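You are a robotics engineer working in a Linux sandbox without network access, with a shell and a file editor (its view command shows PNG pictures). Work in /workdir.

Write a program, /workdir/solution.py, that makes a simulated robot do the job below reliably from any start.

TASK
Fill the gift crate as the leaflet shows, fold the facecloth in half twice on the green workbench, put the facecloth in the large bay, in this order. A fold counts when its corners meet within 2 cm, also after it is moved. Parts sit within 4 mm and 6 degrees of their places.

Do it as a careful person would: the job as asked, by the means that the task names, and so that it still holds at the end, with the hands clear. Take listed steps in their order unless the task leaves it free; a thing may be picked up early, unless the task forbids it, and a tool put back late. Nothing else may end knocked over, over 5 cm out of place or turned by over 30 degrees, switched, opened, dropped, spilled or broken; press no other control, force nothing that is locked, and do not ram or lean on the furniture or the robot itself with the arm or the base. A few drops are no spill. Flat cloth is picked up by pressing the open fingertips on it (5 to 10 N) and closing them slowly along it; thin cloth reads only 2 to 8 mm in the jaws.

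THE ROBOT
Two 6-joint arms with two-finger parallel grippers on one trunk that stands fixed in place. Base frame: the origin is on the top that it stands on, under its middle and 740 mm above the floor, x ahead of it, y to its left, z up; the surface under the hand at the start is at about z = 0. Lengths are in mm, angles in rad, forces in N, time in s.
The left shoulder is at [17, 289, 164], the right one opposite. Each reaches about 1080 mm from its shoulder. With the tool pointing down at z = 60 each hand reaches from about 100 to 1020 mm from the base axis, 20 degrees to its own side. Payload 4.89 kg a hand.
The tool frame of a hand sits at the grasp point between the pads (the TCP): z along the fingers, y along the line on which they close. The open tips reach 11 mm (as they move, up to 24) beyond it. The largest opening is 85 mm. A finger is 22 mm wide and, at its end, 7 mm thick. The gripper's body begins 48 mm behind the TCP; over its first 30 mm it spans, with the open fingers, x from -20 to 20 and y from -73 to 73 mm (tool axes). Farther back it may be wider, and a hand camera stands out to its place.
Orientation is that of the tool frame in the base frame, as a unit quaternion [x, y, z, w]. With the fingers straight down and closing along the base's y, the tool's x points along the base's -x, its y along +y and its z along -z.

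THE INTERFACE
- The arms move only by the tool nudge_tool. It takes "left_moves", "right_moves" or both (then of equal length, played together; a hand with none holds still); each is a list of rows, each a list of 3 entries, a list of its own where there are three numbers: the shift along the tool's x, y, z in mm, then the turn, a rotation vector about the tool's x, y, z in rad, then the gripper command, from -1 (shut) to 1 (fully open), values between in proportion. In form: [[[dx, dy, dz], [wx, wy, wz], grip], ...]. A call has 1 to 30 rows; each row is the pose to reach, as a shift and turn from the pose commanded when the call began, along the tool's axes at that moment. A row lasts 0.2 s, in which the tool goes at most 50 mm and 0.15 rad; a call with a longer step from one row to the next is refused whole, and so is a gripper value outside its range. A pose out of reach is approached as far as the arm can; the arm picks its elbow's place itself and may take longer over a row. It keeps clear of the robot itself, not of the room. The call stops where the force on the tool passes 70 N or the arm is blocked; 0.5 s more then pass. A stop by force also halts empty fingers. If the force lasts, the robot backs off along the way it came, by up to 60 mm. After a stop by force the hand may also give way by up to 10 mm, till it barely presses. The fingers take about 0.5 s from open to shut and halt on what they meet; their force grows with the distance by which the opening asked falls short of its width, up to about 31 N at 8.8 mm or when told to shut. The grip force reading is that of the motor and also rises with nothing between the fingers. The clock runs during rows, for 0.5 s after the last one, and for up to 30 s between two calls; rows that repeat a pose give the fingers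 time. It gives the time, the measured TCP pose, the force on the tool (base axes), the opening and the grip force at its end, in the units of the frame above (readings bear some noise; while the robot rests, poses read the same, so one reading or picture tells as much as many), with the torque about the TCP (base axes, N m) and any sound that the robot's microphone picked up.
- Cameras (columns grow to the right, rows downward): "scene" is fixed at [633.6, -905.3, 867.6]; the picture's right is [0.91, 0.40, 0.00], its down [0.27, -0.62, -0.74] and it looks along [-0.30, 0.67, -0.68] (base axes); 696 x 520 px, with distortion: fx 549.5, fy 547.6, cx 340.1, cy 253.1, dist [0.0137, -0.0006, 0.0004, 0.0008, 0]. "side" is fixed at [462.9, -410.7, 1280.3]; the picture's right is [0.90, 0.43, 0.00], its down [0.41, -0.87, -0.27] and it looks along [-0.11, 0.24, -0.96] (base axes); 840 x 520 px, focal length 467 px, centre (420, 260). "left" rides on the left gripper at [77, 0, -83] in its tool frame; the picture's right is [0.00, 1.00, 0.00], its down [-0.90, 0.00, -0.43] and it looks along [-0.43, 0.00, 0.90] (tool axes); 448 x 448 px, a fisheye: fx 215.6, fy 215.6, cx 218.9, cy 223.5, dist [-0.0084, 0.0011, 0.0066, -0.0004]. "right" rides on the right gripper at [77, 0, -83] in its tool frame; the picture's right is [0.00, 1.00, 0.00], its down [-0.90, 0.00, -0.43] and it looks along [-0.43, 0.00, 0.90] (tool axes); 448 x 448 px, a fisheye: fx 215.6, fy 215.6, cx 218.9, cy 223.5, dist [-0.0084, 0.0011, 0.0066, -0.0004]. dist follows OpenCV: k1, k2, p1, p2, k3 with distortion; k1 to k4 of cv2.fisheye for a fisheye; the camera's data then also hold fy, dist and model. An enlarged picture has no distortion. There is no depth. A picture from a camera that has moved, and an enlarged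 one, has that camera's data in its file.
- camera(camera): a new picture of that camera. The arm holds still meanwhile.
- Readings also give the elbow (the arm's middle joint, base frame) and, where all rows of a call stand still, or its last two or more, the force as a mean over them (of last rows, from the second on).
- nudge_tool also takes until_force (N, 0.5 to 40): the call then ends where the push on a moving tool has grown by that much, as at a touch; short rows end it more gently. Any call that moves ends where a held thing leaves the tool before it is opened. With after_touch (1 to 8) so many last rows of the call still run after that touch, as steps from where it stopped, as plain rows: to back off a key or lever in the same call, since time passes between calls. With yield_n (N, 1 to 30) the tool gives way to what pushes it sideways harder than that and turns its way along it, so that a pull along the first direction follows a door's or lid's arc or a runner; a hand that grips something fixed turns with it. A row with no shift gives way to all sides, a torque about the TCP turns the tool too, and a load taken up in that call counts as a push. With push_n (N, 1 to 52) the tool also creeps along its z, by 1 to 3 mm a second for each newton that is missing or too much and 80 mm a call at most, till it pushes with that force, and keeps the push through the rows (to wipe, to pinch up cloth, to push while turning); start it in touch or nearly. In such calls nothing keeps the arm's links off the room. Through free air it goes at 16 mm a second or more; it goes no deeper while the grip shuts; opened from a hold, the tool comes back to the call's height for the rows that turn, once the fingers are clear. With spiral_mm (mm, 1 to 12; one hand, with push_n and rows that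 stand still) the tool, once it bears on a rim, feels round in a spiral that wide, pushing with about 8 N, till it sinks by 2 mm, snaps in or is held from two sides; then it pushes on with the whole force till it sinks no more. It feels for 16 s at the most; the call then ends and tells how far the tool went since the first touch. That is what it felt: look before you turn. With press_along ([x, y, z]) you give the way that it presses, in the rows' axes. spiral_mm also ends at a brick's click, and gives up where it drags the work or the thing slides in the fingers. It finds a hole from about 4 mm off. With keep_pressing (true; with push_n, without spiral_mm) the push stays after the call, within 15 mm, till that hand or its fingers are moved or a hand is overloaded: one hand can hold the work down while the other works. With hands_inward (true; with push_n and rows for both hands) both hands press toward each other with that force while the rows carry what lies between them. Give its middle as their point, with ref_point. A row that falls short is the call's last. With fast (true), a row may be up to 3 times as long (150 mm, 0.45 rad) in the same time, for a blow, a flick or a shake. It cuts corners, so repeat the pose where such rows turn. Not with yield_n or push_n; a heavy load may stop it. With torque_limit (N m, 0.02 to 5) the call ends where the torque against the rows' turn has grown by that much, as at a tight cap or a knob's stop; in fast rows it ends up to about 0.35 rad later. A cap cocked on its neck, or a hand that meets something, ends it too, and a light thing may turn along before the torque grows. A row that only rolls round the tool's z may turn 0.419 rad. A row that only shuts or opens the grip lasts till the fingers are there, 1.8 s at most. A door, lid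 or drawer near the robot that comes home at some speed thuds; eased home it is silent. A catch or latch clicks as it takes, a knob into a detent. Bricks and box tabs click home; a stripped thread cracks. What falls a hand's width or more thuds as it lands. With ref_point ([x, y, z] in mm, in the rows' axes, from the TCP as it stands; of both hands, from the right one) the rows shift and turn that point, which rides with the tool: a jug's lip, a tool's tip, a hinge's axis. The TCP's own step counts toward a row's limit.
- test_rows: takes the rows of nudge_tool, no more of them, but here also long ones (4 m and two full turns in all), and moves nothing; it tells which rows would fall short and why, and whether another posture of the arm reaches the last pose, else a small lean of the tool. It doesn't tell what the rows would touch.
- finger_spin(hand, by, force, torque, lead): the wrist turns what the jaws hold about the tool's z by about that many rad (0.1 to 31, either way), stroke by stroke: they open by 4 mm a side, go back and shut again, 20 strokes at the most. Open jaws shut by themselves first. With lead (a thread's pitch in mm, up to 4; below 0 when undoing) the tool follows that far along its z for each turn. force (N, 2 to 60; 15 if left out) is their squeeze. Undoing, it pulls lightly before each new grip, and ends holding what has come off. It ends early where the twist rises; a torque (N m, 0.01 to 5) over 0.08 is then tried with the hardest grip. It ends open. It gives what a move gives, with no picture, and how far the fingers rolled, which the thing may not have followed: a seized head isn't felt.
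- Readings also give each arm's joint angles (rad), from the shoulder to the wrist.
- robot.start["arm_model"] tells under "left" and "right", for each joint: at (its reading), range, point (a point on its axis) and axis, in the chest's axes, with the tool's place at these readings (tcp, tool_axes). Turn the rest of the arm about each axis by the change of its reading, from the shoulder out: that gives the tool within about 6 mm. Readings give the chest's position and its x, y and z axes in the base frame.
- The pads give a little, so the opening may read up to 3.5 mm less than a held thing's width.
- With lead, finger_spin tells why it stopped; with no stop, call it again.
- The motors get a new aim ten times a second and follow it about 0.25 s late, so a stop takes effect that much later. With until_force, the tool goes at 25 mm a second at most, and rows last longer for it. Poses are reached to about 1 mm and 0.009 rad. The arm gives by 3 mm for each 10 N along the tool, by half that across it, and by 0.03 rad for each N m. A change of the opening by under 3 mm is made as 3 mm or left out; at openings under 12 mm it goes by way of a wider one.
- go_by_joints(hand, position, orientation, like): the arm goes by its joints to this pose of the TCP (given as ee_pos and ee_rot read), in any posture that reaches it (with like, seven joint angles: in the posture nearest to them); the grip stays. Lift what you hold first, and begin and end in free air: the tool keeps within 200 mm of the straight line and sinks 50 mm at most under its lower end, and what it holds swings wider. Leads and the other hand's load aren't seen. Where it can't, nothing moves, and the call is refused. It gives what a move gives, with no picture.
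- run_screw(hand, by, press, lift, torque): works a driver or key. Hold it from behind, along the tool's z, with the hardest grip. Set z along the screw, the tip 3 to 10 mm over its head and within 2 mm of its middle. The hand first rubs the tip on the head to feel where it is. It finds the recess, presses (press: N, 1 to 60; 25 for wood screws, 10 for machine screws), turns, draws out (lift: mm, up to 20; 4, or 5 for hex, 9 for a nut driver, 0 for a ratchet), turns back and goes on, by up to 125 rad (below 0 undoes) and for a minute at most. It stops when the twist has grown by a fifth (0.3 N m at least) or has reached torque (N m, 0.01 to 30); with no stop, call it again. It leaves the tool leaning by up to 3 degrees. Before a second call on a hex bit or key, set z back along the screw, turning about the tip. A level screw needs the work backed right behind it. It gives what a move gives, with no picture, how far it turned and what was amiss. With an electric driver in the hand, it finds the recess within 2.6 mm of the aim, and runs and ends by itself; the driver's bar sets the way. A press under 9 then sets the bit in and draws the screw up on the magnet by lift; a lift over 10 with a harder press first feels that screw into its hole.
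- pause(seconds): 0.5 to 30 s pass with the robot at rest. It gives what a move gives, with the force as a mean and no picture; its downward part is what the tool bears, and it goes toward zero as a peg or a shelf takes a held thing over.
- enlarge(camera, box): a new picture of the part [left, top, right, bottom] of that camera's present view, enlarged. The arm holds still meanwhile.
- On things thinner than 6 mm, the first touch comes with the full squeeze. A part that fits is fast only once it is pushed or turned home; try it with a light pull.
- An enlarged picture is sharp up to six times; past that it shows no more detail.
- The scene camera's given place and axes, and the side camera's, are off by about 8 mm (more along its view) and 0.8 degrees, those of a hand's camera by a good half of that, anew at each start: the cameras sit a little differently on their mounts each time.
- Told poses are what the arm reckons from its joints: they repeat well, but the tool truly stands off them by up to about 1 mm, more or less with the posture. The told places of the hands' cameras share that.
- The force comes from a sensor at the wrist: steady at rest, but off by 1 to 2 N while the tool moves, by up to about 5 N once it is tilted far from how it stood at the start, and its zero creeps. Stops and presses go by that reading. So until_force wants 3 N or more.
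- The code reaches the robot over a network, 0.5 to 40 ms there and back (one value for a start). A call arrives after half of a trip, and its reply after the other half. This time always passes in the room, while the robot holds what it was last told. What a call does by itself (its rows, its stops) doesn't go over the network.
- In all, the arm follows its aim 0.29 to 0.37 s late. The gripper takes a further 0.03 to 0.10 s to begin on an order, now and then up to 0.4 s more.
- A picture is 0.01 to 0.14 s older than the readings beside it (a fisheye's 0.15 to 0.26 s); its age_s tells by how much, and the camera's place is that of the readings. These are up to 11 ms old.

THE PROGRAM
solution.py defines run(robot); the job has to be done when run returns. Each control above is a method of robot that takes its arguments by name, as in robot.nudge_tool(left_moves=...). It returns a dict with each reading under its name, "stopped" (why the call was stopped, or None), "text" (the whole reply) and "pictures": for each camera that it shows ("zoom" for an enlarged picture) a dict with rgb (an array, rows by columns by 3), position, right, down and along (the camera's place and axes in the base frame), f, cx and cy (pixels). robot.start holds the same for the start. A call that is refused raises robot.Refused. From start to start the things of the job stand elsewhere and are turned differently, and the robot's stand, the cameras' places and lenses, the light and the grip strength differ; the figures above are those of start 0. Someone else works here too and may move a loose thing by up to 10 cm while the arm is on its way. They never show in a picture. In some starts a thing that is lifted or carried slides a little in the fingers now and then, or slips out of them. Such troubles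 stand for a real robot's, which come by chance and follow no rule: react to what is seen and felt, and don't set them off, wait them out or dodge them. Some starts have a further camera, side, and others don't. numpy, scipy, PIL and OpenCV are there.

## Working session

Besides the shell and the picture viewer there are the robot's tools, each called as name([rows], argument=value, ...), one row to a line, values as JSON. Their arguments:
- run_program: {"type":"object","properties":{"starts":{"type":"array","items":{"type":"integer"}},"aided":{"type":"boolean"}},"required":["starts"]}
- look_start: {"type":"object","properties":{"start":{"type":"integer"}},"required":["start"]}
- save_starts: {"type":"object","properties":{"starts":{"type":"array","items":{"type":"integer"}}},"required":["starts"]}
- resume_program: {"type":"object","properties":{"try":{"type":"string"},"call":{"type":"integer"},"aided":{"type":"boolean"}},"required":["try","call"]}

Start 0 reads:
time_s: 0.0
left_ee_pos: [589.5, 105.9, 251.2]
left_ee_rot: [0.0, 1.0, 0.0, 0.0]
left_force: [0.0, 0.0, 0.0]
left_torque: [0.0, 0.0, 0.0]
left_finger_gap: 85.3
left_grip_force: 0.1
left_joint angles: [0.316, 0.279, 0.0, 1.496, 1.775, 1.571, 0.316]
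left_elbow: [168.8, 377.1, 573.0]
right_ee_pos: [369.1, -298.5, 307.0]
right_ee_rot: [0.0, 1.0, 0.0, 0.0]
right_force: [0.0, 0.0, 0.0]
right_torque: [0.0, 0.0, 0.0]
right_finger_gap: 85.3
right_grip_force: 0.0
right_joint angles: [-0.04, -0.459, 0.0, 2.019, 1.56, 1.571, -0.04]
right_elbow: [-127.9, -404.9, 545.0]
chest position: [-0.0, 0.1, 164.0]
chest axes: [[1.0, 0.0, 0.0], [0.0, 1.0, 0.0], [0.0, 0.0, 1.0]]
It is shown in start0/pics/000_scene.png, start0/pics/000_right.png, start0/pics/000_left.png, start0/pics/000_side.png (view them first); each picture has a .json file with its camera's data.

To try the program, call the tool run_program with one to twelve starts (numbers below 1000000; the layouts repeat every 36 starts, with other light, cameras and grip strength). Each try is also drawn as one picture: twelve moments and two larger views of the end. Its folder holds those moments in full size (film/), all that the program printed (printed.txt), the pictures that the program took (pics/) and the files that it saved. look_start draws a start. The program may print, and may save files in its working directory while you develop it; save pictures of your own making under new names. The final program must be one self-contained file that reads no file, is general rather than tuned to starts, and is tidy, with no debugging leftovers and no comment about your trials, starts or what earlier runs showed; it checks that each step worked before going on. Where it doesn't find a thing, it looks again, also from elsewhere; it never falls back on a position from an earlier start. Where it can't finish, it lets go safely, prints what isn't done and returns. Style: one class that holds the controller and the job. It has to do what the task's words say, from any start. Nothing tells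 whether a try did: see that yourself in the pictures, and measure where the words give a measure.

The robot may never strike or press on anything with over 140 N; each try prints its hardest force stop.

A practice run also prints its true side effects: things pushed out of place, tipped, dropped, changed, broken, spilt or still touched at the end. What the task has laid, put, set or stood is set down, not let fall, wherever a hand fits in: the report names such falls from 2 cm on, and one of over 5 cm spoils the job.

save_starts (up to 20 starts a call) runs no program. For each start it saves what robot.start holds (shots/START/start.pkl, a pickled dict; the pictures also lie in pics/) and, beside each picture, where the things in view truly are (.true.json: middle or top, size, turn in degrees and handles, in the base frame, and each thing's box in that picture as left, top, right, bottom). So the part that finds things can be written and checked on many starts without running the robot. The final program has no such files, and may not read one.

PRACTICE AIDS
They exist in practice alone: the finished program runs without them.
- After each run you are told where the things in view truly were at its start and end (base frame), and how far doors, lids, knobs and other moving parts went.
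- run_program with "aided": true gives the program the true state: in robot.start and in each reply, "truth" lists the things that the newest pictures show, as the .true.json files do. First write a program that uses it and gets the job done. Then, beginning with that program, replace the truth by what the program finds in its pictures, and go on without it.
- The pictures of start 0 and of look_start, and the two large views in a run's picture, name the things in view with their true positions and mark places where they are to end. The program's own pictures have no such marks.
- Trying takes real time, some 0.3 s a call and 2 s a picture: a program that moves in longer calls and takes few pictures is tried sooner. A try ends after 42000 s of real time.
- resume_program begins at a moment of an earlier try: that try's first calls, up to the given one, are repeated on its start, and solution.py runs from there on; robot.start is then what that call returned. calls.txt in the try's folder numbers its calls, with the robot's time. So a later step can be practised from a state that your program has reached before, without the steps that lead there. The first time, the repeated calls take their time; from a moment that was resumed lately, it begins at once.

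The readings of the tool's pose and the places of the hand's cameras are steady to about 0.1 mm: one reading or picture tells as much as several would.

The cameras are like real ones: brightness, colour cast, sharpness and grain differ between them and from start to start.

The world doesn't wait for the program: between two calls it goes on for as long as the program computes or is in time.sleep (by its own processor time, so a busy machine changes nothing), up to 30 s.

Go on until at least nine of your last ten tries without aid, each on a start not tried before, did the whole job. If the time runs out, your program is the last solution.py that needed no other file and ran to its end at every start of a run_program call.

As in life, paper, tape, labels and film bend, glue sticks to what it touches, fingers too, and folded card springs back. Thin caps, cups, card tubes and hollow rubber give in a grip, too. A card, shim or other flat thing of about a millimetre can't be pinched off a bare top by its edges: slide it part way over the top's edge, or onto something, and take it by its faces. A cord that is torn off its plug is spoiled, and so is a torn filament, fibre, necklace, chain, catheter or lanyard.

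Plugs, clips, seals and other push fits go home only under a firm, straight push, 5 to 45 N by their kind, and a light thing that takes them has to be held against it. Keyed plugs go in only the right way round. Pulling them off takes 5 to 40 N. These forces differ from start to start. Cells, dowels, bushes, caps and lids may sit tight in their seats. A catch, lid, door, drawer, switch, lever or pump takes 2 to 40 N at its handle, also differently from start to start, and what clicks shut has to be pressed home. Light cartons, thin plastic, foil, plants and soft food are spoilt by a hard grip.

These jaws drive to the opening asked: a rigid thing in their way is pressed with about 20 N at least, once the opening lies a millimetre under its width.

```bash
cd /workdir; ls -laR . | head -50; cat start0/pics/*.json; nproc; free -g; python3 -V; pip list 2>/dev/null
```

```text
.:
total 16
drwxr-xr-x  4 agent agent 4096 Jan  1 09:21 .
drwxr-xr-x 22 root  root  4096 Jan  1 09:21 ..
drwxr-xr-x  2 agent agent 4096 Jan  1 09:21 pics
drwxr-xr-x  3 agent agent 4096 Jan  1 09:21 start0

./pics:
total 8
drwxr-xr-x 2 agent agent 4096 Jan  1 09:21 .
drwxr-xr-x 4 agent agent 4096 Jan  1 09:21 ..

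./start0:
total 12
drwxr-xr-x 3 agent agent 4096 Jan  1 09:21 .
drwxr-xr-x 4 agent agent 4096 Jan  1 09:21 ..
drwxr-xr-x 2 agent agent 4096 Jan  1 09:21 pics

./start0/pics:
total 1836
drwxr-xr-x 2 agent agent   4096 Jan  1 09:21 .
drwxr-xr-x 3 agent agent   4096 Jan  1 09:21 ..
-rw-r--r-- 1 agent agent    268 Jan  1  1970 000_left.json
-rw-r--r-- 1 agent agent 276320 Jan  1  1970 000_left.png
-rw-r--r-- 1 agent agent    265 Jan  1  1970 000_right.json
-rw-r--r-- 1 agent agent 324296 Jan  1  1970 000_right.png
-rw-r--r-- 1 agent agent    273 Jan  1  1970 000_scene.json
-rw-r--r-- 1 agent agent 571154 Jan  1  1970 000_scene.png
-rw-r--r-- 1 agent agent    194 Jan  1  1970 000_side.json
-rw-r--r-- 1 agent agent 671921 Jan  1  1970 000_side.png
{"position": [511.6, 105.5, 333.8], "right": [0.0015, 1.0, 0.001], "down": [0.9026, -0.0018, 0.4303], "along": [0.4303, 0.0003, -0.9026], "f": 215.6, "cx": 218.9, "cy": 223.5, "fy": 215.6, "dist": [-0.0084, 0.0011, 0.0066, -0.0004], "model": "fisheye", "age_s": 0.223}{"position": [291.5, -297.5, 391.3], "right": [0.0013, 1.0, 0.0009], "down": [0.9028, -0.0016, 0.43], "along": [0.43, 0.0002, -0.9028], "f": 215.6, "cx": 218.9, "cy": 223.5, "fy": 215.6, "dist": [-0.0084, 0.0011, 0.0066, -0.0004], "model": "fisheye", "age_s": 0.23}{"position": [633.6, -905.3, 867.6], "right": [0.9145, 0.4045, 0.0], "down": [0.2733, -0.6179, -0.7373], "along": [-0.2982, 0.6742, -0.6756], "f": 549.5, "cx": 340.1, "cy": 253.1, "fy": 547.6, "dist": [0.0137, -0.0006, 0.0004, 0.0008, 0], "model": "radial", "age_s": 0.128}{"position": [462.9, -410.7, 1280.3], "right": [0.9049, 0.4257, 0.0], "down": [0.41, -0.8715, -0.2692], "along": [-0.1146, 0.2436, -0.9631], "f": 467.1, "cx": 420.0, "cy": 260.0, "age_s": 0.132}2
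               total        used        free      shared  buff/cache   available
Mem:               3           0           3           0           0           3
Swap:              0           0           0
Python 3.13.15
```

View /workdir/start0/pics/000_scene.png

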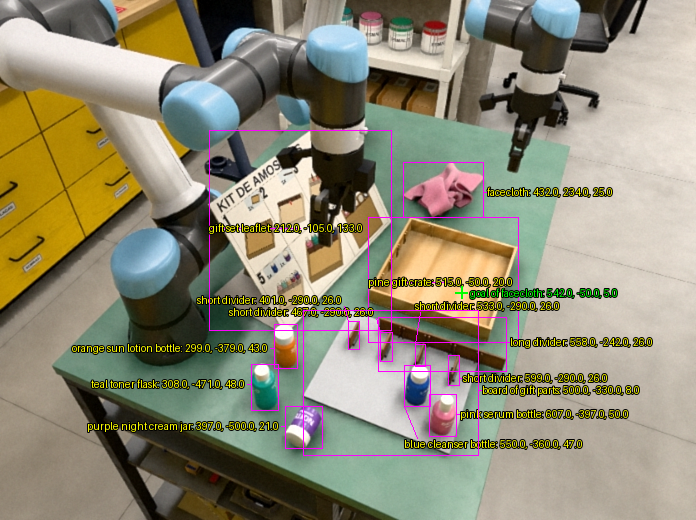

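View /workdir/start0/pics/000_side.png

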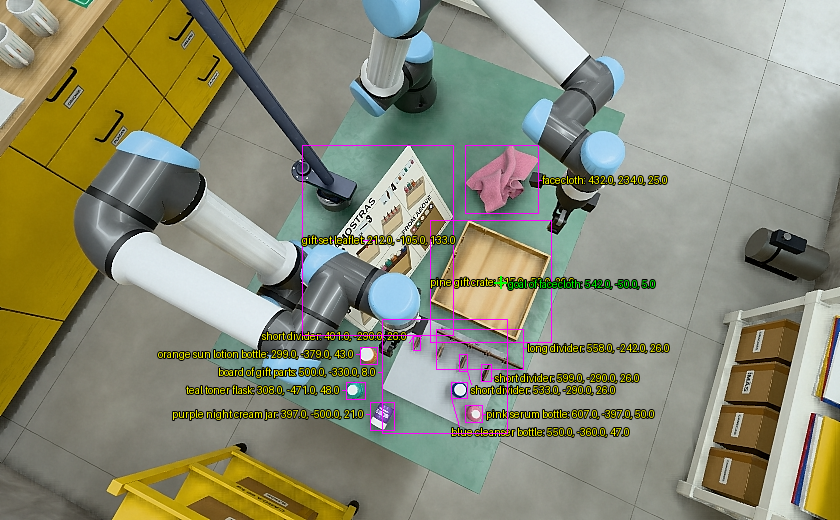

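View /workdir/start0/pics/000_left.png

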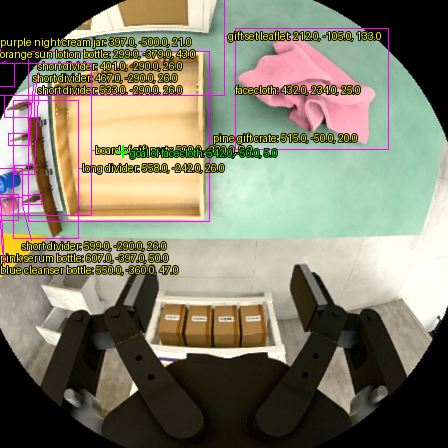

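View /workdir/start0/pics/000_right.png

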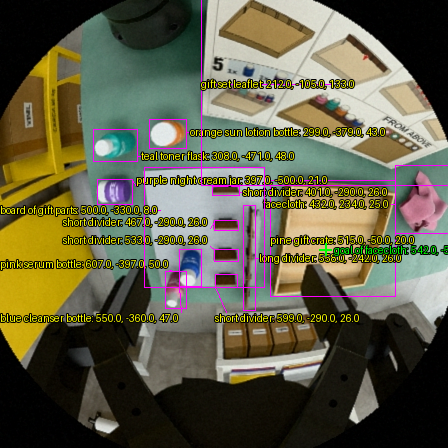

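save_starts(starts=[0,1,2,3,4,5,6,7,8,9,10,11,12,13,14,15,16,17,18,19])

```text
shots/0: start.pkl, pics/000_scene.true.json, pics/000_right.true.json, pics/000_left.true.json, pics/000_side.true.json
shots/1: start.pkl, pics/000_scene.true.json, pics/000_right.true.json, pics/000_left.true.json, pics/000_side.true.json
shots/2: start.pkl, pics/000_scene.true.json, pics/000_right.true.json, pics/000_left.true.json, pics/000_side.true.json
shots/3: start.pkl, pics/000_scene.true.json, pics/000_right.true.json, pics/000_left.true.json, pics/000_side.true.json
shots/4: start.pkl, pics/000_scene.true.json, pics/000_right.true.json, pics/000_left.true.json, pics/000_side.true.json
shots/5: start.pkl, pics/000_scene.true.json, pics/000_right.true.json, pics/000_left.true.json, pics/000_side.true.json
shots/6: start.pkl, pics/000_scene.true.json, pics/000_right.true.json, pics/000_left.true.json, pics/000_side.true.json
shots/7: start.pkl, pics/000_scene.true.json, pics/000_right.true.json, pics/000_left.true.json, pics/000_side.true.json
shots/8: start.pkl, pics/000_scene.true.json, pics/000_right.true.json, pics/000_left.true.json, pics/000_side.true.json
shots/9: start.pkl, pics/000_scene.true.json, pics/000_right.true.json, pics/000_left.true.json, pics/000_side.true.json
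shots/10: start.pkl, pics/000_scene.true.json, pics/000_right.true.json, pics/000_left.true.json, pics/000_side.true.json
shots/11: start.pkl, pics/000_scene.true.json, pics/000_right.true.json, pics/000_left.true.json, pics/000_side.true.json
shots/12: start.pkl, pics/000_scene.true.json, pics/000_right.true.json, pics/000_left.true.json, pics/000_side.true.json
shots/13: start.pkl, pics/000_scene.true.json, pics/000_right.true.json, pics/000_left.true.json, pics/000_side.true.json
shots/14: start.pkl, pics/000_scene.true.json, pics/000_right.true.json, pics/000_left.true.json, pics/000_side.true.json
shots/15: start.pkl, pics/000_scene.true.json, pics/000_right.true.json, pics/000_left.true.json, pics/000_side.true.json
shots/16: start.pkl, pics/000_scene.true.json, pics/000_right.true.json, pics/000_left.true.json, pics/000_side.true.json
shots/17: start.pkl, pics/000_scene.true.json, pics/000_right.true.json, pics/000_left.true.json, pics/000_side.true.json
shots/18: start.pkl, pics/000_scene.true.json, pics/000_right.true.json, pics/000_left.true.json, pics/000_side.true.json
shots/19: start.pkl, pics/000_scene.true.json, pics/000_right.true.json, pics/000_left.true.json, pics/000_side.true.json
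```

save_starts(starts=[20,21,22,23,24,25,26,27,28,29,30,31,32,33,34,35,36,37,38,39])

```text
shots/20: start.pkl, pics/000_scene.true.json, pics/000_right.true.json, pics/000_left.true.json, pics/000_side.true.json
shots/21: start.pkl, pics/000_scene.true.json, pics/000_right.true.json, pics/000_left.true.json, pics/000_side.true.json
shots/22: start.pkl, pics/000_scene.true.json, pics/000_right.true.json, pics/000_left.true.json, pics/000_side.true.json
shots/23: start.pkl, pics/000_scene.true.json, pics/000_right.true.json, pics/000_left.true.json, pics/000_side.true.json
shots/24: start.pkl, pics/000_scene.true.json, pics/000_right.true.json, pics/000_left.true.json, pics/000_side.true.json
shots/25: start.pkl, pics/000_scene.true.json, pics/000_right.true.json, pics/000_left.true.json, pics/000_side.true.json
shots/26: start.pkl, pics/000_scene.true.json, pics/000_right.true.json, pics/000_left.true.json, pics/000_side.true.json
shots/27: start.pkl, pics/000_scene.true.json, pics/000_right.true.json, pics/000_left.true.json, pics/000_side.true.json
shots/28: start.pkl, pics/000_scene.true.json, pics/000_right.true.json, pics/000_left.true.json, pics/000_side.true.json
shots/29: start.pkl, pics/000_scene.true.json, pics/000_right.true.json, pics/000_left.true.json, pics/000_side.true.json
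shots/30: start.pkl, pics/000_scene.true.json, pics/000_right.true.json, pics/000_left.true.json, pics/000_side.true.json
shots/31: start.pkl, pics/000_scene.true.json, pics/000_right.true.json, pics/000_left.true.json, pics/000_side.true.json
shots/32: start.pkl, pics/000_scene.true.json, pics/000_right.true.json, pics/000_left.true.json, pics/000_side.true.json
shots/33: start.pkl, pics/000_scene.true.json, pics/000_right.true.json, pics/000_left.true.json, pics/000_side.true.json
shots/34: start.pkl, pics/000_scene.true.json, pics/000_right.true.json, pics/000_left.true.json, pics/000_side.true.json
shots/35: start.pkl, pics/000_scene.true.json, pics/000_right.true.json, pics/000_left.true.json, pics/000_side.true.json
shots/36: start.pkl, pics/000_scene.true.json, pics/000_right.true.json, pics/000_left.true.json, pics/000_side.true.json
shots/37: start.pkl, pics/000_scene.true.json, pics/000_right.true.json, pics/000_left.true.json, pics/000_side.true.json
shots/38: start.pkl, pics/000_scene.true.json, pics/000_right.true.json, pics/000_left.true.json, pics/000_side.true.json
shots/39: start.pkl, pics/000_scene.true.json, pics/000_right.true.json, pics/000_left.true.json, pics/000_side.true.json
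```

```bash
cd /workdir; ls -la shots/0 shots/0/pics pics | head -40; cat shots/0/pics/000_scene.true.json; python3 -c "
import pickle
s=pickle.load(open('shots/0/start.pkl','rb'))
for k,v in s.items():
    if k=='pictures':
        for c,p in v.items(): print(c,{a:(b if a!='rgb' else b.shape) for a,b in p.items()})
    else: print(k,v)
"; python3 -c "import cv2, scipy, numpy, PIL; print(cv2.__version__, scipy.__version__, numpy.__version__, PIL.__version__)"
```

```text
pics:
total 8
drwxr-xr-x 2 agent agent 4096 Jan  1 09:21 .
drwxr-xr-x 5 agent agent 4096 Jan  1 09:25 ..

shots/0:
total 3536
drwxr-xr-x  3 agent agent    4096 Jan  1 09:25 .
drwxr-xr-x 42 agent agent    4096 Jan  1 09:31 ..
drwxr-xr-x  2 agent agent    4096 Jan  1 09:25 pics
-rw-r--r--  1 agent agent 3605682 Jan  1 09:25 start.pkl

shots/0/pics:
total 1820
drwxr-xr-x 2 agent agent   4096 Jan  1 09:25 .
drwxr-xr-x 3 agent agent   4096 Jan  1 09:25 ..
-rw-r--r-- 1 agent agent    268 Jan  1  1970 000_left.json
-rw-r--r-- 1 agent agent 263652 Jan  1  1970 000_left.png
-rw-r--r-- 1 agent agent   2712 Jan  1  1970 000_left.true.json
-rw-r--r-- 1 agent agent    265 Jan  1  1970 000_right.json
-rw-r--r-- 1 agent agent 315099 Jan  1  1970 000_right.png
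-rw-r--r-- 1 agent agent   2765 Jan  1  1970 000_right.true.json
-rw-r--r-- 1 agent agent    273 Jan  1  1970 000_scene.json
-rw-r--r-- 1 agent agent 569008 Jan  1  1970 000_scene.png
-rw-r--r-- 1 agent agent   2767 Jan  1  1970 000_scene.true.json
-rw-r--r-- 1 agent agent    194 Jan  1  1970 000_side.json
-rw-r--r-- 1 agent agent 670263 Jan  1  1970 000_side.png
-rw-r--r-- 1 agent agent   2738 Jan  1  1970 000_side.true.json
{"time_s": 0.0, "things": [{"name": "pine gift crate", "centre": [515.0, -50.0, 20.0], "size": [258.0, 252.0, 40.0], "yaw": 90.0, "tilt": 0, "foot_top_z": [0.0, 40.0], "box": [368, 217, 518, 342]}, {"name": "long divider", "centre": [558.0, -242.0, 26.0], "size": [245.0, 11.0, 36.0], "yaw": -179.0, "tilt": 0, "foot_top_z": [8.0, 44.0], "box": [378, 317, 506, 371]}, {"name": "short divider", "centre": [599.0, -290.0, 26.0], "size": [45.0, 4.0, 36.0], "yaw": 90.0, "tilt": 0, "foot_top_z": [8.0, 44.0], "box": [448, 355, 459, 385]}, {"name": "short divider", "centre": [533.0, -290.0, 26.0], "size": [45.0, 4.0, 36.0], "yaw": 90.0, "tilt": 0, "foot_top_z": [8.0, 44.0], "box": [415, 344, 425, 366]}, {"name": "short divider", "centre": [467.0, -290.0, 26.0], "size": [45.0, 4.0, 36.0], "yaw": 90.0, "tilt": 0, "foot_top_z": [8.0, 44.0], "box": [380, 332, 392, 361]}, {"name": "short divider", "centre": [401.0, -290.0, 26.0], "size": [45.0, 4.0, 36.0], "yaw": 90.0, "tilt": 0, "foot_top_z": [8.0, 44.0], "box": [348, 321, 359, 349]}, {"name": "pink serum bottle", "centre": [607.0, -397.0, 50.0], "size": [38.0, 38.0, 84.0], "yaw": -24.0, "tilt": 0, "foot_top_z": [8.0, 92.0], "box": [429, 394, 456, 436]}, {"name": "teal toner flask", "centre": [308.0, -471.0, 48.0], "size": [40.0, 40.0, 96.0], "yaw": 42.0, "tilt": 0, "foot_top_z": [0.0, 96.0], "box": [251, 364, 278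, 410]}, {"name": "orange sun lotion bottle", "centre": [299.0, -379.0, 43.0], "size": [40.0, 40.0, 86.0], "yaw": -149.0, "tilt": 0, "foot_top_z": [0.0, 86.0], "box": [274, 324, 297, 368]}, {"name": "purple night cream jar", "centre": [397.0, -500.0, 21.0], "size": [41.0, 41.0, 56.0], "yaw": -3.0, "tilt": 90, "foot_top_z": [-3.0, 44.0], "box": [285, 406, 322, 448]}, {"name": "blue cleanser bottle", "centre": [550.0, -360.0, 47.0], "size": [39.0, 39.0, 78.0], "yaw": 180.0, "tilt": 0, "foot_top_z": [8.0, 86.0], "box": [404, 365, 430, 406]}, {"name": "facecloth", "centre": [432.0, 234.0, 25.0], "corners": [[427.0, 130.0, 25.0], [506.0, 363.0, 3.0], [415.0, 356.0, 30.0], [335.0, 197.0, 4.0]], "top_z": 68.0, "own_corners": [[378.0, 186.0, 3.0], [482.0, 209.0, 3.0], [506.0, 363.0, 3.0], [335.0, 197.0, 4.0]], "lies_open": 0.29, "box": [403, 162, 483, 217]}, {"name": "green workbench", "top": [300.0, 30.0, 0.0], "size": [1190.0, 790.0], "yaw": 90.0}, {"name": "large bay", "top": [542.0, -50.0, 5.0], "size": [242.0, 184.0], "yaw": 90.0}, {"name": "board of gift parts", "centre": [500.0, -330.0, 8.0], "size": [220.0, 270.0, 16.0], "yaw": 90.0, "tilt": 0, "foot_top_z": [0.0, 16.0], "box": [303, 310, 478, 455]}, {"name": "gift set leaflet", "centre": [212.0, -105.0, 133.0], "size": [420.0, 193.0, 265.0], "yaw": 80.0, "tilt": 0, "foot_top_z": [0.0, 265.0], "box": [209, 130, 391, 330]}]}stopped None
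text time_s: 0.0
left_ee_pos: [589.5, 105.9, 251.2]
left_ee_rot: [0.0, 1.0, 0.0, 0.0]
left_force: [0.0, 0.0, 0.0]
left_torque: [0.0, 0.0, 0.0]
left_finger_gap: 85.3
left_grip_force: 0.1
left_joint angles: [0.316, 0.279, 0.0, 1.496, 1.775, 1.571, 0.316]
left_elbow: [168.8, 377.1, 573.0]
right_ee_pos: [369.1, -298.5, 307.0]
right_ee_rot: [0.0, 1.0, 0.0, 0.0]
right_force: [0.0, 0.0, 0.0]
right_torque: [0.0, 0.0, 0.0]
right_finger_gap: 85.3
right_grip_force: 0.0
right_joint angles: [-0.04, -0.459, 0.0, 2.019, 1.56, 1.571, -0.04]
right_elbow: [-127.9, -404.9, 545.0]
chest position: [-0.0, 0.1, 164.0]
chest axes: [[1.0, 0.0, 0.0], [0.0, 1.0, 0.0], [0.0, 0.0, 1.0]]
time_s 0.0
left_ee_pos [589.5, 105.9, 251.2]
left_ee_rot [0.0, 1.0, 0.0, 0.0]
left_force [0.0, 0.0, 0.0]
left_torque [0.0, 0.0, 0.0]
left_finger_gap 85.3
left_grip_force 0.1
left_joint angles [0.316, 0.279, 0.0, 1.496, 1.775, 1.571, 0.316]
left_elbow [168.8, 377.1, 573.0]
right_ee_pos [369.1, -298.5, 307.0]
right_ee_rot [0.0, 1.0, 0.0, 0.0]
right_force [0.0, 0.0, 0.0]
right_torque [0.0, 0.0, 0.0]
right_finger_gap 85.3
right_grip_force 0.0
right_joint angles [-0.04, -0.459, 0.0, 2.019, 1.56, 1.571, -0.04]
right_elbow [-127.9, -404.9, 545.0]
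chest position [-0.0, 0.1, 164.0]
chest axes [[1.0, 0.0, 0.0], [0.0, 1.0, 0.0], [0.0, 0.0, 1.0]]
scene {'position': array([ 633.6, -905.3,  867.6]), 'right': array([0.9145, 0.4045, 0.    ]), 'down': array([ 0.2733, -0.6179, -0.7373]), 'along': array([-0.2982,  0.6742, -0.6756]), 'f': 549.5, 'cx': 340.1, 'cy': 253.1, 'fy': 547.6, 'dist': array([ 0.0137, -0.0006,  0.0004,  0.0008,  0.    ]), 'model': 'radial', 'age_s': 0.128, 'rgb': (520, 696, 3)}
right {'position': array([ 291.5, -297.5,  391.3]), 'right': array([1.3e-03, 1.0e+00, 9.0e-04]), 'down': array([ 0.9028, -0.0016,  0.43  ]), 'along': array([ 4.300e-01,  2.000e-04, -9.028e-01]), 'f': 215.6, 'cx': 218.9, 'cy': 223.5, 'fy': 215.6, 'dist': array([-0.0084,  0.0011,  0.0066, -0.0004]), 'model': 'fisheye', 'age_s': 0.23, 'rgb': (448, 448, 3)}
left {'position': array([511.6, 105.5, 333.8]), 'right': array([0.0015, 1.    , 0.001 ]), 'down': array([ 0.9026, -0.0018,  0.4303]), 'along': array([ 4.303e-01,  3.000e-04, -9.026e-01]), 'f': 215.6, 'cx': 218.9, 'cy': 223.5, 'fy': 215.6, 'dist': array([-0.0084,  0.0011,  0.0066, -0.0004]), 'model': 'fisheye', 'age_s': 0.223, 'rgb': (448, 448, 3)}
side {'position': array([ 462.9, -410.7, 1280.3]), 'right': array([0.9049, 0.4257, 0.    ]), 'down': array([ 0.41  , -0.8715, -0.2692]), 'along': array([-0.1146,  0.2436, -0.9631]), 'f': 467.1, 'cx': 420.0, 'cy': 260.0, 'age_s': 0.132, 'rgb': (520, 840, 3)}
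arm_model {'left': {'at': [0.31573, 0.27908, 0.0, 1.4954, 1.77448, 1.57062, 0.31573], 'range': [[-2.96706, 2.96706], [-1.65806, 1.95477], [0.0, 0.0], [0.03491, 2.86234], [-1.15192, 4.76475], [-2.96706, 2.96706], [-3.05433, 3.05433]], 'point': [[60.0, 420.0, 0.0], [17.1, 288.8, 0.0], [17.1, 288.8, 0.0], [169.1, 377.0, 408.6], [534.0, 257.8, 329.4], [494.6, 137.1, 329.4], [589.6, 106.0, 229.4]], 'axis': [[0.0, 0.0, -1.0], [0.3105, 0.9506, 0.0], [0.0, 0.0, 0.0], [0.3105, 0.9506, 0.0], [-0.3105, -0.9506, 0.0], [0.9506, -0.3105, 0.0002], [-0.0002, 0.0003, 1.0]], 'slides': [False, False, False, False, False, False, False], 'tcp': [589.7, 105.9, 87.3], 'tool_axes': [[-1.0, 0.0001, -0.0002], [0.0001, 1.0, -0.0003], [0.0002, -0.0003, -1.0]]}, 'right': {'at': [-0.04049, -0.4585, 0.0, 2.01935, 1.56085, 1.57115, -0.04084], 'range': [[-2.96706, 2.96706], [-1.65806, 1.95477], [0.0, 0.0], [0.03491, 2.86234], [-1.15192, 4.76475], [-2.96706, 2.96706], [-3.05433, 3.05433]], 'point': [[60.0, -420.0, 0.0], [65.6, -282.1, 0.0], [65.6, -282.1, 0.0], [-127.6, -405.4, 381.2], [264.0, -421.3, 385.0], [269.2, -294.4, 385.0], [369.1, -298.5, 285.0]], 'axis': [[0.0, 0.0, 1.0], [0.0405, 0.9992, 0.0], [0.0, 0.0, 0.0], [0.0405, 0.9992, 0.0], [-0.0405, -0.9992, 0.0], [-0.9992, 0.0405, 0.0001], [-0.0001, -0.0003, -1.0]], 'slides': [False, False, False, False, False, False, False], 'tcp': [369.1, -298.5, 143.0], 'tool_axes': [[-1.0, -0.0002, 0.0001], [-0.0002, 1.0, -0.0003], [-0.0001, -0.0003, -1.0]]}}
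4.12.0 1.16.1 2.3.5 12.3.0
```

```bash
cd /workdir; mkdir -p tools view; cat > tools/mont.py <<'E'
import sys, cv2, numpy as np
def montage(ims, cols, out, scale=1.0, labels=None):
    h=max(i.shape[0] for i in ims); w=max(i.shape[1] for i in ims)
    rows=(len(ims)+cols-1)//cols
    M=np.zeros((rows*h,cols*w,3),np.uint8)
    for k,i in enumerate(ims):
        i=i.copy()
        if labels: cv2.putText(i,str(labels[k]),(5,22),0,0.7,(0,0,255),2)
        M[k//cols*h:k//cols*h+i.shape[0],k%cols*w:k%cols*w+i.shape[1]]=i
    if scale!=1: M=cv2.resize(M,None,fx=scale,fy=scale,interpolation=cv2.INTER_AREA if scale<1 else cv2.INTER_CUBIC)
    cv2.imwrite(out,M)
if __name__=='__main__':
    out=sys.argv[1]; cols=int(sys.argv[2]); sc=float(sys.argv[3]); fs=sys.argv[4:]
    montage([cv2.imread(f) for f in fs],cols,out,sc,[f.split('/')[-1][:-4] if 'shots' not in f else f.split('/')[1] for f in fs])
E
python3 tools/mont.py view/a.png 3 1 $(for i in 1 2 3 4 5 6 7 8 9; do echo shots/$i/pics/000_scene.png; done)
python3 - <<'E'
import json,pickle
for s in range(40):
    st=pickle.load(open(f'shots/{s}/start.pkl','rb'))
    T={}
    for c in ['scene','side','left','right']:
        for i,t in enumerate(json.load(open(f'shots/{s}/pics/000_{c}.true.json'))['things']):
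            T[(t['name'],str(t.get('centre',t.get('top'))))]=t
    if s<5:
        print('==',s,list(st['pictures']),st['left_ee_pos'],st['right_ee_pos'],st['chest position'],st['pictures']['scene']['position'])
        for k,t in T.items():
            print('  ',{a:b for a,b in t.items() if a not in('box',)}.values())
E
```

```text
== 0 ['scene', 'right', 'left', 'side'] [589.5, 105.9, 251.2] [369.1, -298.5, 307.0] [-0.0, 0.1, 164.0] [ 633.6 -905.3  867.6]
   dict_values(['pine gift crate', [515.0, -50.0, 20.0], [258.0, 252.0, 40.0], 90.0, 0, [0.0, 40.0]])
   dict_values(['long divider', [558.0, -242.0, 26.0], [245.0, 11.0, 36.0], -179.0, 0, [8.0, 44.0]])
   dict_values(['short divider', [599.0, -290.0, 26.0], [45.0, 4.0, 36.0], 90.0, 0, [8.0, 44.0]])
   dict_values(['short divider', [533.0, -290.0, 26.0], [45.0, 4.0, 36.0], 90.0, 0, [8.0, 44.0]])
   dict_values(['short divider', [467.0, -290.0, 26.0], [45.0, 4.0, 36.0], 90.0, 0, [8.0, 44.0]])
   dict_values(['short divider', [401.0, -290.0, 26.0], [45.0, 4.0, 36.0], 90.0, 0, [8.0, 44.0]])
   dict_values(['pink serum bottle', [607.0, -397.0, 50.0], [38.0, 38.0, 84.0], -24.0, 0, [8.0, 92.0]])
   dict_values(['teal toner flask', [308.0, -471.0, 48.0], [40.0, 40.0, 96.0], 42.0, 0, [0.0, 96.0]])
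   dict_values(['orange sun lotion bottle', [299.0, -379.0, 43.0], [40.0, 40.0, 86.0], -149.0, 0, [0.0, 86.0]])
   dict_values(['purple night cream jar', [397.0, -500.0, 21.0], [41.0, 41.0, 56.0], -3.0, 90, [-3.0, 44.0]])
   dict_values(['blue cleanser bottle', [550.0, -360.0, 47.0], [39.0, 39.0, 78.0], 180.0, 0, [8.0, 86.0]])
   dict_values(['facecloth', [432.0, 234.0, 25.0], [[427.0, 130.0, 25.0], [506.0, 363.0, 3.0], [415.0, 356.0, 30.0], [335.0, 197.0, 4.0]], 68.0, [[378.0, 186.0, 3.0], [482.0, 209.0, 3.0], [506.0, 363.0, 3.0], [335.0, 197.0, 4.0]], 0.29])
   dict_values(['green workbench', [300.0, 30.0, 0.0], [1190.0, 790.0], 90.0])
   dict_values(['large bay', [542.0, -50.0, 5.0], [242.0, 184.0], 90.0])
   dict_values(['board of gift parts', [500.0, -330.0, 8.0], [220.0, 270.0, 16.0], 90.0, 0, [0.0, 16.0]])
   dict_values(['gift set leaflet', [212.0, -105.0, 133.0], [420.0, 193.0, 265.0], 80.0, 0, [0.0, 265.0]])
== 1 ['scene', 'right', 'left', 'side'] [547.6, 119.0, 317.7] [484.0, -283.5, 254.3] [0.2, 0.2, 164.1] [1050.5  657.6 1012.1]
   dict_values(['pine gift crate', [558.0, 6.0, 20.0], [258.0, 252.0, 40.0], 95.0, 0, [0.0, 40.0]])
   dict_values(['long divider', [550.0, -183.0, 26.0], [245.0, 11.0, 36.0], 180.0, 0, [8.0, 44.0]])
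   dict_values(['short divider', [649.0, -240.0, 26.0], [45.0, 4.0, 36.0], 90.0, 0, [8.0, 44.0]])
   dict_values(['short divider', [583.0, -240.0, 26.0], [45.0, 4.0, 36.0], 90.0, 0, [8.0, 44.0]])
   dict_values(['short divider', [517.0, -240.0, 26.0], [45.0, 4.0, 36.0], 90.0, 0, [8.0, 44.0]])
   dict_values(['short divider', [451.0, -240.0, 26.0], [45.0, 4.0, 36.0], 90.0, 0, [8.0, 44.0]])
   dict_values(['pink serum bottle', [649.0, -472.0, 42.0], [38.0, 38.0, 84.0], 16.0, 0, [0.0, 84.0]])
   dict_values(['teal toner flask', [743.0, -223.0, 48.0], [40.0, 40.0, 96.0], -59.0, 0, [0.0, 96.0]])
   dict_values(['orange sun lotion bottle', [569.0, -469.0, 20.0], [40.0, 40.0, 86.0], 175.0, 90, [-3.0, 43.0]])
   dict_values(['purple night cream jar', [413.0, -454.0, 28.0], [41.0, 41.0, 56.0], -86.0, 0, [0.0, 56.0]])
   dict_values(['blue cleanser bottle', [600.0, -310.0, 47.0], [39.0, 39.0, 78.0], -180.0, 0, [8.0, 86.0]])
   dict_values(['facecloth', [524.0, 361.0, 23.0], [[458.0, 282.0, 3.0], [557.0, 264.0, 25.0], [535.0, 511.0, 3.0], [449.0, 464.0, 21.0]], 65.0, [[501.0, 292.0, 3.0], [581.0, 358.0, 3.0], [535.0, 511.0, 3.0], [458.0, 282.0, 3.0]], 0.3])
   dict_values(['green workbench', [350.0, 80.0, 0.0], [1190.0, 790.0], 90.0])
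   dict_values(['large bay', [585.0, 8.0, 5.0], [242.0, 184.0], 95.0])
   dict_values(['board of gift parts', [550.0, -280.0, 8.0], [220.0, 270.0, 16.0], 90.0, 0, [0.0, 16.0]])
   dict_values(['gift set leaflet', [236.0, -42.0, 133.0], [420.0, 193.0, 265.0], 76.0, 0, [0.0, 265.0]])
== 2 ['scene', 'right', 'left', 'side'] [547.4, 122.2, 302.9] [403.0, -251.2, 254.1] [0.0, 0.0, 164.1] [1311.3  919.8  988.7]
   dict_values(['pine gift crate', [516.0, -31.0, 20.0], [258.0, 252.0, 40.0], 78.0, 0, [0.0, 40.0]])
   dict_values(['long divider', [500.0, -233.0, 26.0], [245.0, 11.0, 36.0], 180.0, 0, [8.0, 44.0]])
   dict_values(['short divider', [599.0, -290.0, 26.0], [45.0, 4.0, 36.0], 90.0, 0, [8.0, 44.0]])
   dict_values(['short divider', [533.0, -290.0, 26.0], [45.0, 4.0, 36.0], 90.0, 0, [8.0, 44.0]])
   dict_values(['short divider', [467.0, -290.0, 26.0], [45.0, 4.0, 36.0], 90.0, 0, [8.0, 44.0]])
   dict_values(['short divider', [401.0, -290.0, 26.0], [45.0, 4.0, 36.0], 90.0, 0, [8.0, 44.0]])
   dict_values(['pink serum bottle', [299.0, -336.0, 19.0], [38.0, 38.0, 84.0], 94.0, 90, [-3.0, 41.0]])
   dict_values(['teal toner flask', [572.0, -514.0, 48.0], [40.0, 40.0, 96.0], 75.0, 0, [0.0, 96.0]])
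   dict_values(['orange sun lotion bottle', [667.0, -449.0, 43.0], [40.0, 40.0, 86.0], 83.0, 0, [0.0, 86.0]])
   dict_values(['purple night cream jar', [572.0, -428.0, 36.0], [41.0, 41.0, 56.0], -107.0, 0, [8.0, 64.0]])
   dict_values(['blue cleanser bottle', [550.0, -360.0, 47.0], [39.0, 39.0, 78.0], -180.0, 0, [8.0, 86.0]])
   dict_values(['facecloth', [513.0, 338.0, 25.0], [[452.0, 264.0, 11.0], [560.0, 265.0, 26.0], [532.0, 495.0, 3.0], [471.0, 463.0, 19.0]], 69.0, [[485.0, 275.0, 6.0], [567.0, 337.0, 3.0], [532.0, 495.0, 3.0], [461.0, 271.0, 3.0]], 0.29])
   dict_values(['green workbench', [300.0, 30.0, 0.0], [1190.0, 790.0], 90.0])
   dict_values(['large bay', [542.0, -37.0, 5.0], [242.0, 184.0], 78.0])
   dict_values(['board of gift parts', [500.0, -330.0, 8.0], [220.0, 270.0, 16.0], 90.0, 0, [0.0, 16.0]])
   dict_values(['gift set leaflet', [189.0, -76.0, 133.0], [420.0, 193.0, 265.0], 82.0, 0, [0.0, 265.0]])
== 3 ['scene', 'right', 'left', 'side'] [603.2, 145.1, 307.2] [533.2, -319.8, 258.3] [-0.1, -0.0, 164.0] [1025.4 -836.8  791.7]
   dict_values(['pine gift crate', [559.0, -109.0, 20.0], [258.0, 252.0, 40.0], 86.0, 0, [0.0, 40.0]])
   dict_values(['long divider', [550.0, -283.0, 26.0], [245.0, 11.0, 36.0], 180.0, 0, [8.0, 44.0]])
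   dict_values(['short divider', [649.0, -340.0, 26.0], [45.0, 4.0, 36.0], 90.0, 0, [8.0, 44.0]])
   dict_values(['short divider', [583.0, -340.0, 26.0], [45.0, 4.0, 36.0], 90.0, 0, [8.0, 44.0]])
   dict_values(['short divider', [517.0, -340.0, 26.0], [45.0, 4.0, 36.0], 90.0, 0, [8.0, 44.0]])
   dict_values(['short divider', [451.0, -340.0, 26.0], [45.0, 4.0, 36.0], 90.0, 0, [8.0, 44.0]])
   dict_values(['pink serum bottle', [384.0, -299.0, 42.0], [38.0, 38.0, 84.0], -180.0, 0, [0.0, 84.0]])
   dict_values(['teal toner flask', [415.0, -533.0, 48.0], [40.0, 40.0, 96.0], 8.0, 0, [0.0, 96.0]])
   dict_values(['orange sun lotion bottle', [718.0, -316.0, 43.0], [40.0, 40.0, 86.0], 166.0, 0, [0.0, 86.0]])
   dict_values(['purple night cream jar', [629.0, -552.0, 28.0], [41.0, 41.0, 56.0], -175.0, 0, [0.0, 56.0]])
   dict_values(['blue cleanser bottle', [600.0, -410.0, 47.0], [39.0, 39.0, 78.0], -180.0, 0, [8.0, 86.0]])
   dict_values(['facecloth', [523.0, 285.0, 25.0], [[494.0, 200.0, 30.0], [568.0, 196.0, 29.0], [490.0, 437.0, 3.0], [439.0, 385.0, 10.0]], 69.0, [[519.0, 210.0, 3.0], [574.0, 295.0, 3.0], [490.0, 437.0, 3.0], [495.0, 206.0, 3.0]], 0.29])
   dict_values(['green workbench', [350.0, -20.0, 0.0], [1190.0, 790.0], 90.0])
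   dict_values(['large bay', [586.0, -111.0, 5.0], [242.0, 184.0], 86.0])
   dict_values(['board of gift parts', [550.0, -380.0, 8.0], [220.0, 270.0, 16.0], 90.0, 0, [0.0, 16.0]])
   dict_values(['gift set leaflet', [222.0, -118.0, 133.0], [420.0, 193.0, 265.0], 82.0, 0, [0.0, 265.0]])
== 4 ['scene', 'right', 'left', 'side'] [519.1, 212.8, 338.4] [683.5, -365.2, 254.1] [0.1, 0.1, 164.2] [1197.2  731.3  840.6]
   dict_values(['pine gift crate', [554.0, 58.0, 20.0], [258.0, 252.0, 40.0], 89.0, 0, [0.0, 40.0]])
   dict_values(['long divider', [550.0, -133.0, 26.0], [245.0, 11.0, 36.0], 180.0, 0, [8.0, 44.0]])
   dict_values(['short divider', [649.0, -190.0, 26.0], [45.0, 4.0, 36.0], 90.0, 0, [8.0, 44.0]])
   dict_values(['short divider', [583.0, -190.0, 26.0], [45.0, 4.0, 36.0], 90.0, 0, [8.0, 44.0]])
   dict_values(['short divider', [517.0, -190.0, 26.0], [45.0, 4.0, 36.0], 90.0, 0, [8.0, 44.0]])
   dict_values(['short divider', [451.0, -190.0, 26.0], [45.0, 4.0, 36.0], 90.0, 0, [8.0, 44.0]])
   dict_values(['pink serum bottle', [519.0, -402.0, 42.0], [38.0, 38.0, 84.0], 133.0, 0, [0.0, 84.0]])
   dict_values(['teal toner flask', [665.0, -301.0, 56.0], [40.0, 40.0, 96.0], 161.0, 0, [8.0, 104.0]])
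   dict_values(['orange sun lotion bottle', [649.0, -413.0, 43.0], [40.0, 40.0, 86.0], -71.0, 0, [0.0, 86.0]])
   dict_values(['purple night cream jar', [316.0, -283.0, 28.0], [41.0, 41.0, 56.0], 38.0, 0, [0.0, 56.0]])
   dict_values(['blue cleanser bottle', [600.0, -260.0, 47.0], [39.0, 39.0, 78.0], 180.0, 0, [8.0, 86.0]])
   dict_values(['facecloth', [524.0, 447.0, 25.0], [[490.0, 364.0, 29.0], [590.0, 399.0, 29.0], [510.0, 599.0, 3.0], [446.0, 547.0, 22.0]], 71.0, [[507.0, 374.0, 3.0], [570.0, 452.0, 3.0], [510.0, 599.0, 3.0], [492.0, 371.0, 3.0]], 0.29])
   dict_values(['green workbench', [350.0, 130.0, 0.0], [1190.0, 790.0], 90.0])
   dict_values(['large bay', [581.0, 57.0, 5.0], [242.0, 184.0], 89.0])
   dict_values(['board of gift parts', [550.0, -230.0, 8.0], [220.0, 270.0, 16.0], 90.0, 0, [0.0, 16.0]])
   dict_values(['gift set leaflet', [235.0, 39.0, 133.0], [420.0, 193.0, 265.0], 82.0, 0, [0.0, 265.0]])
```

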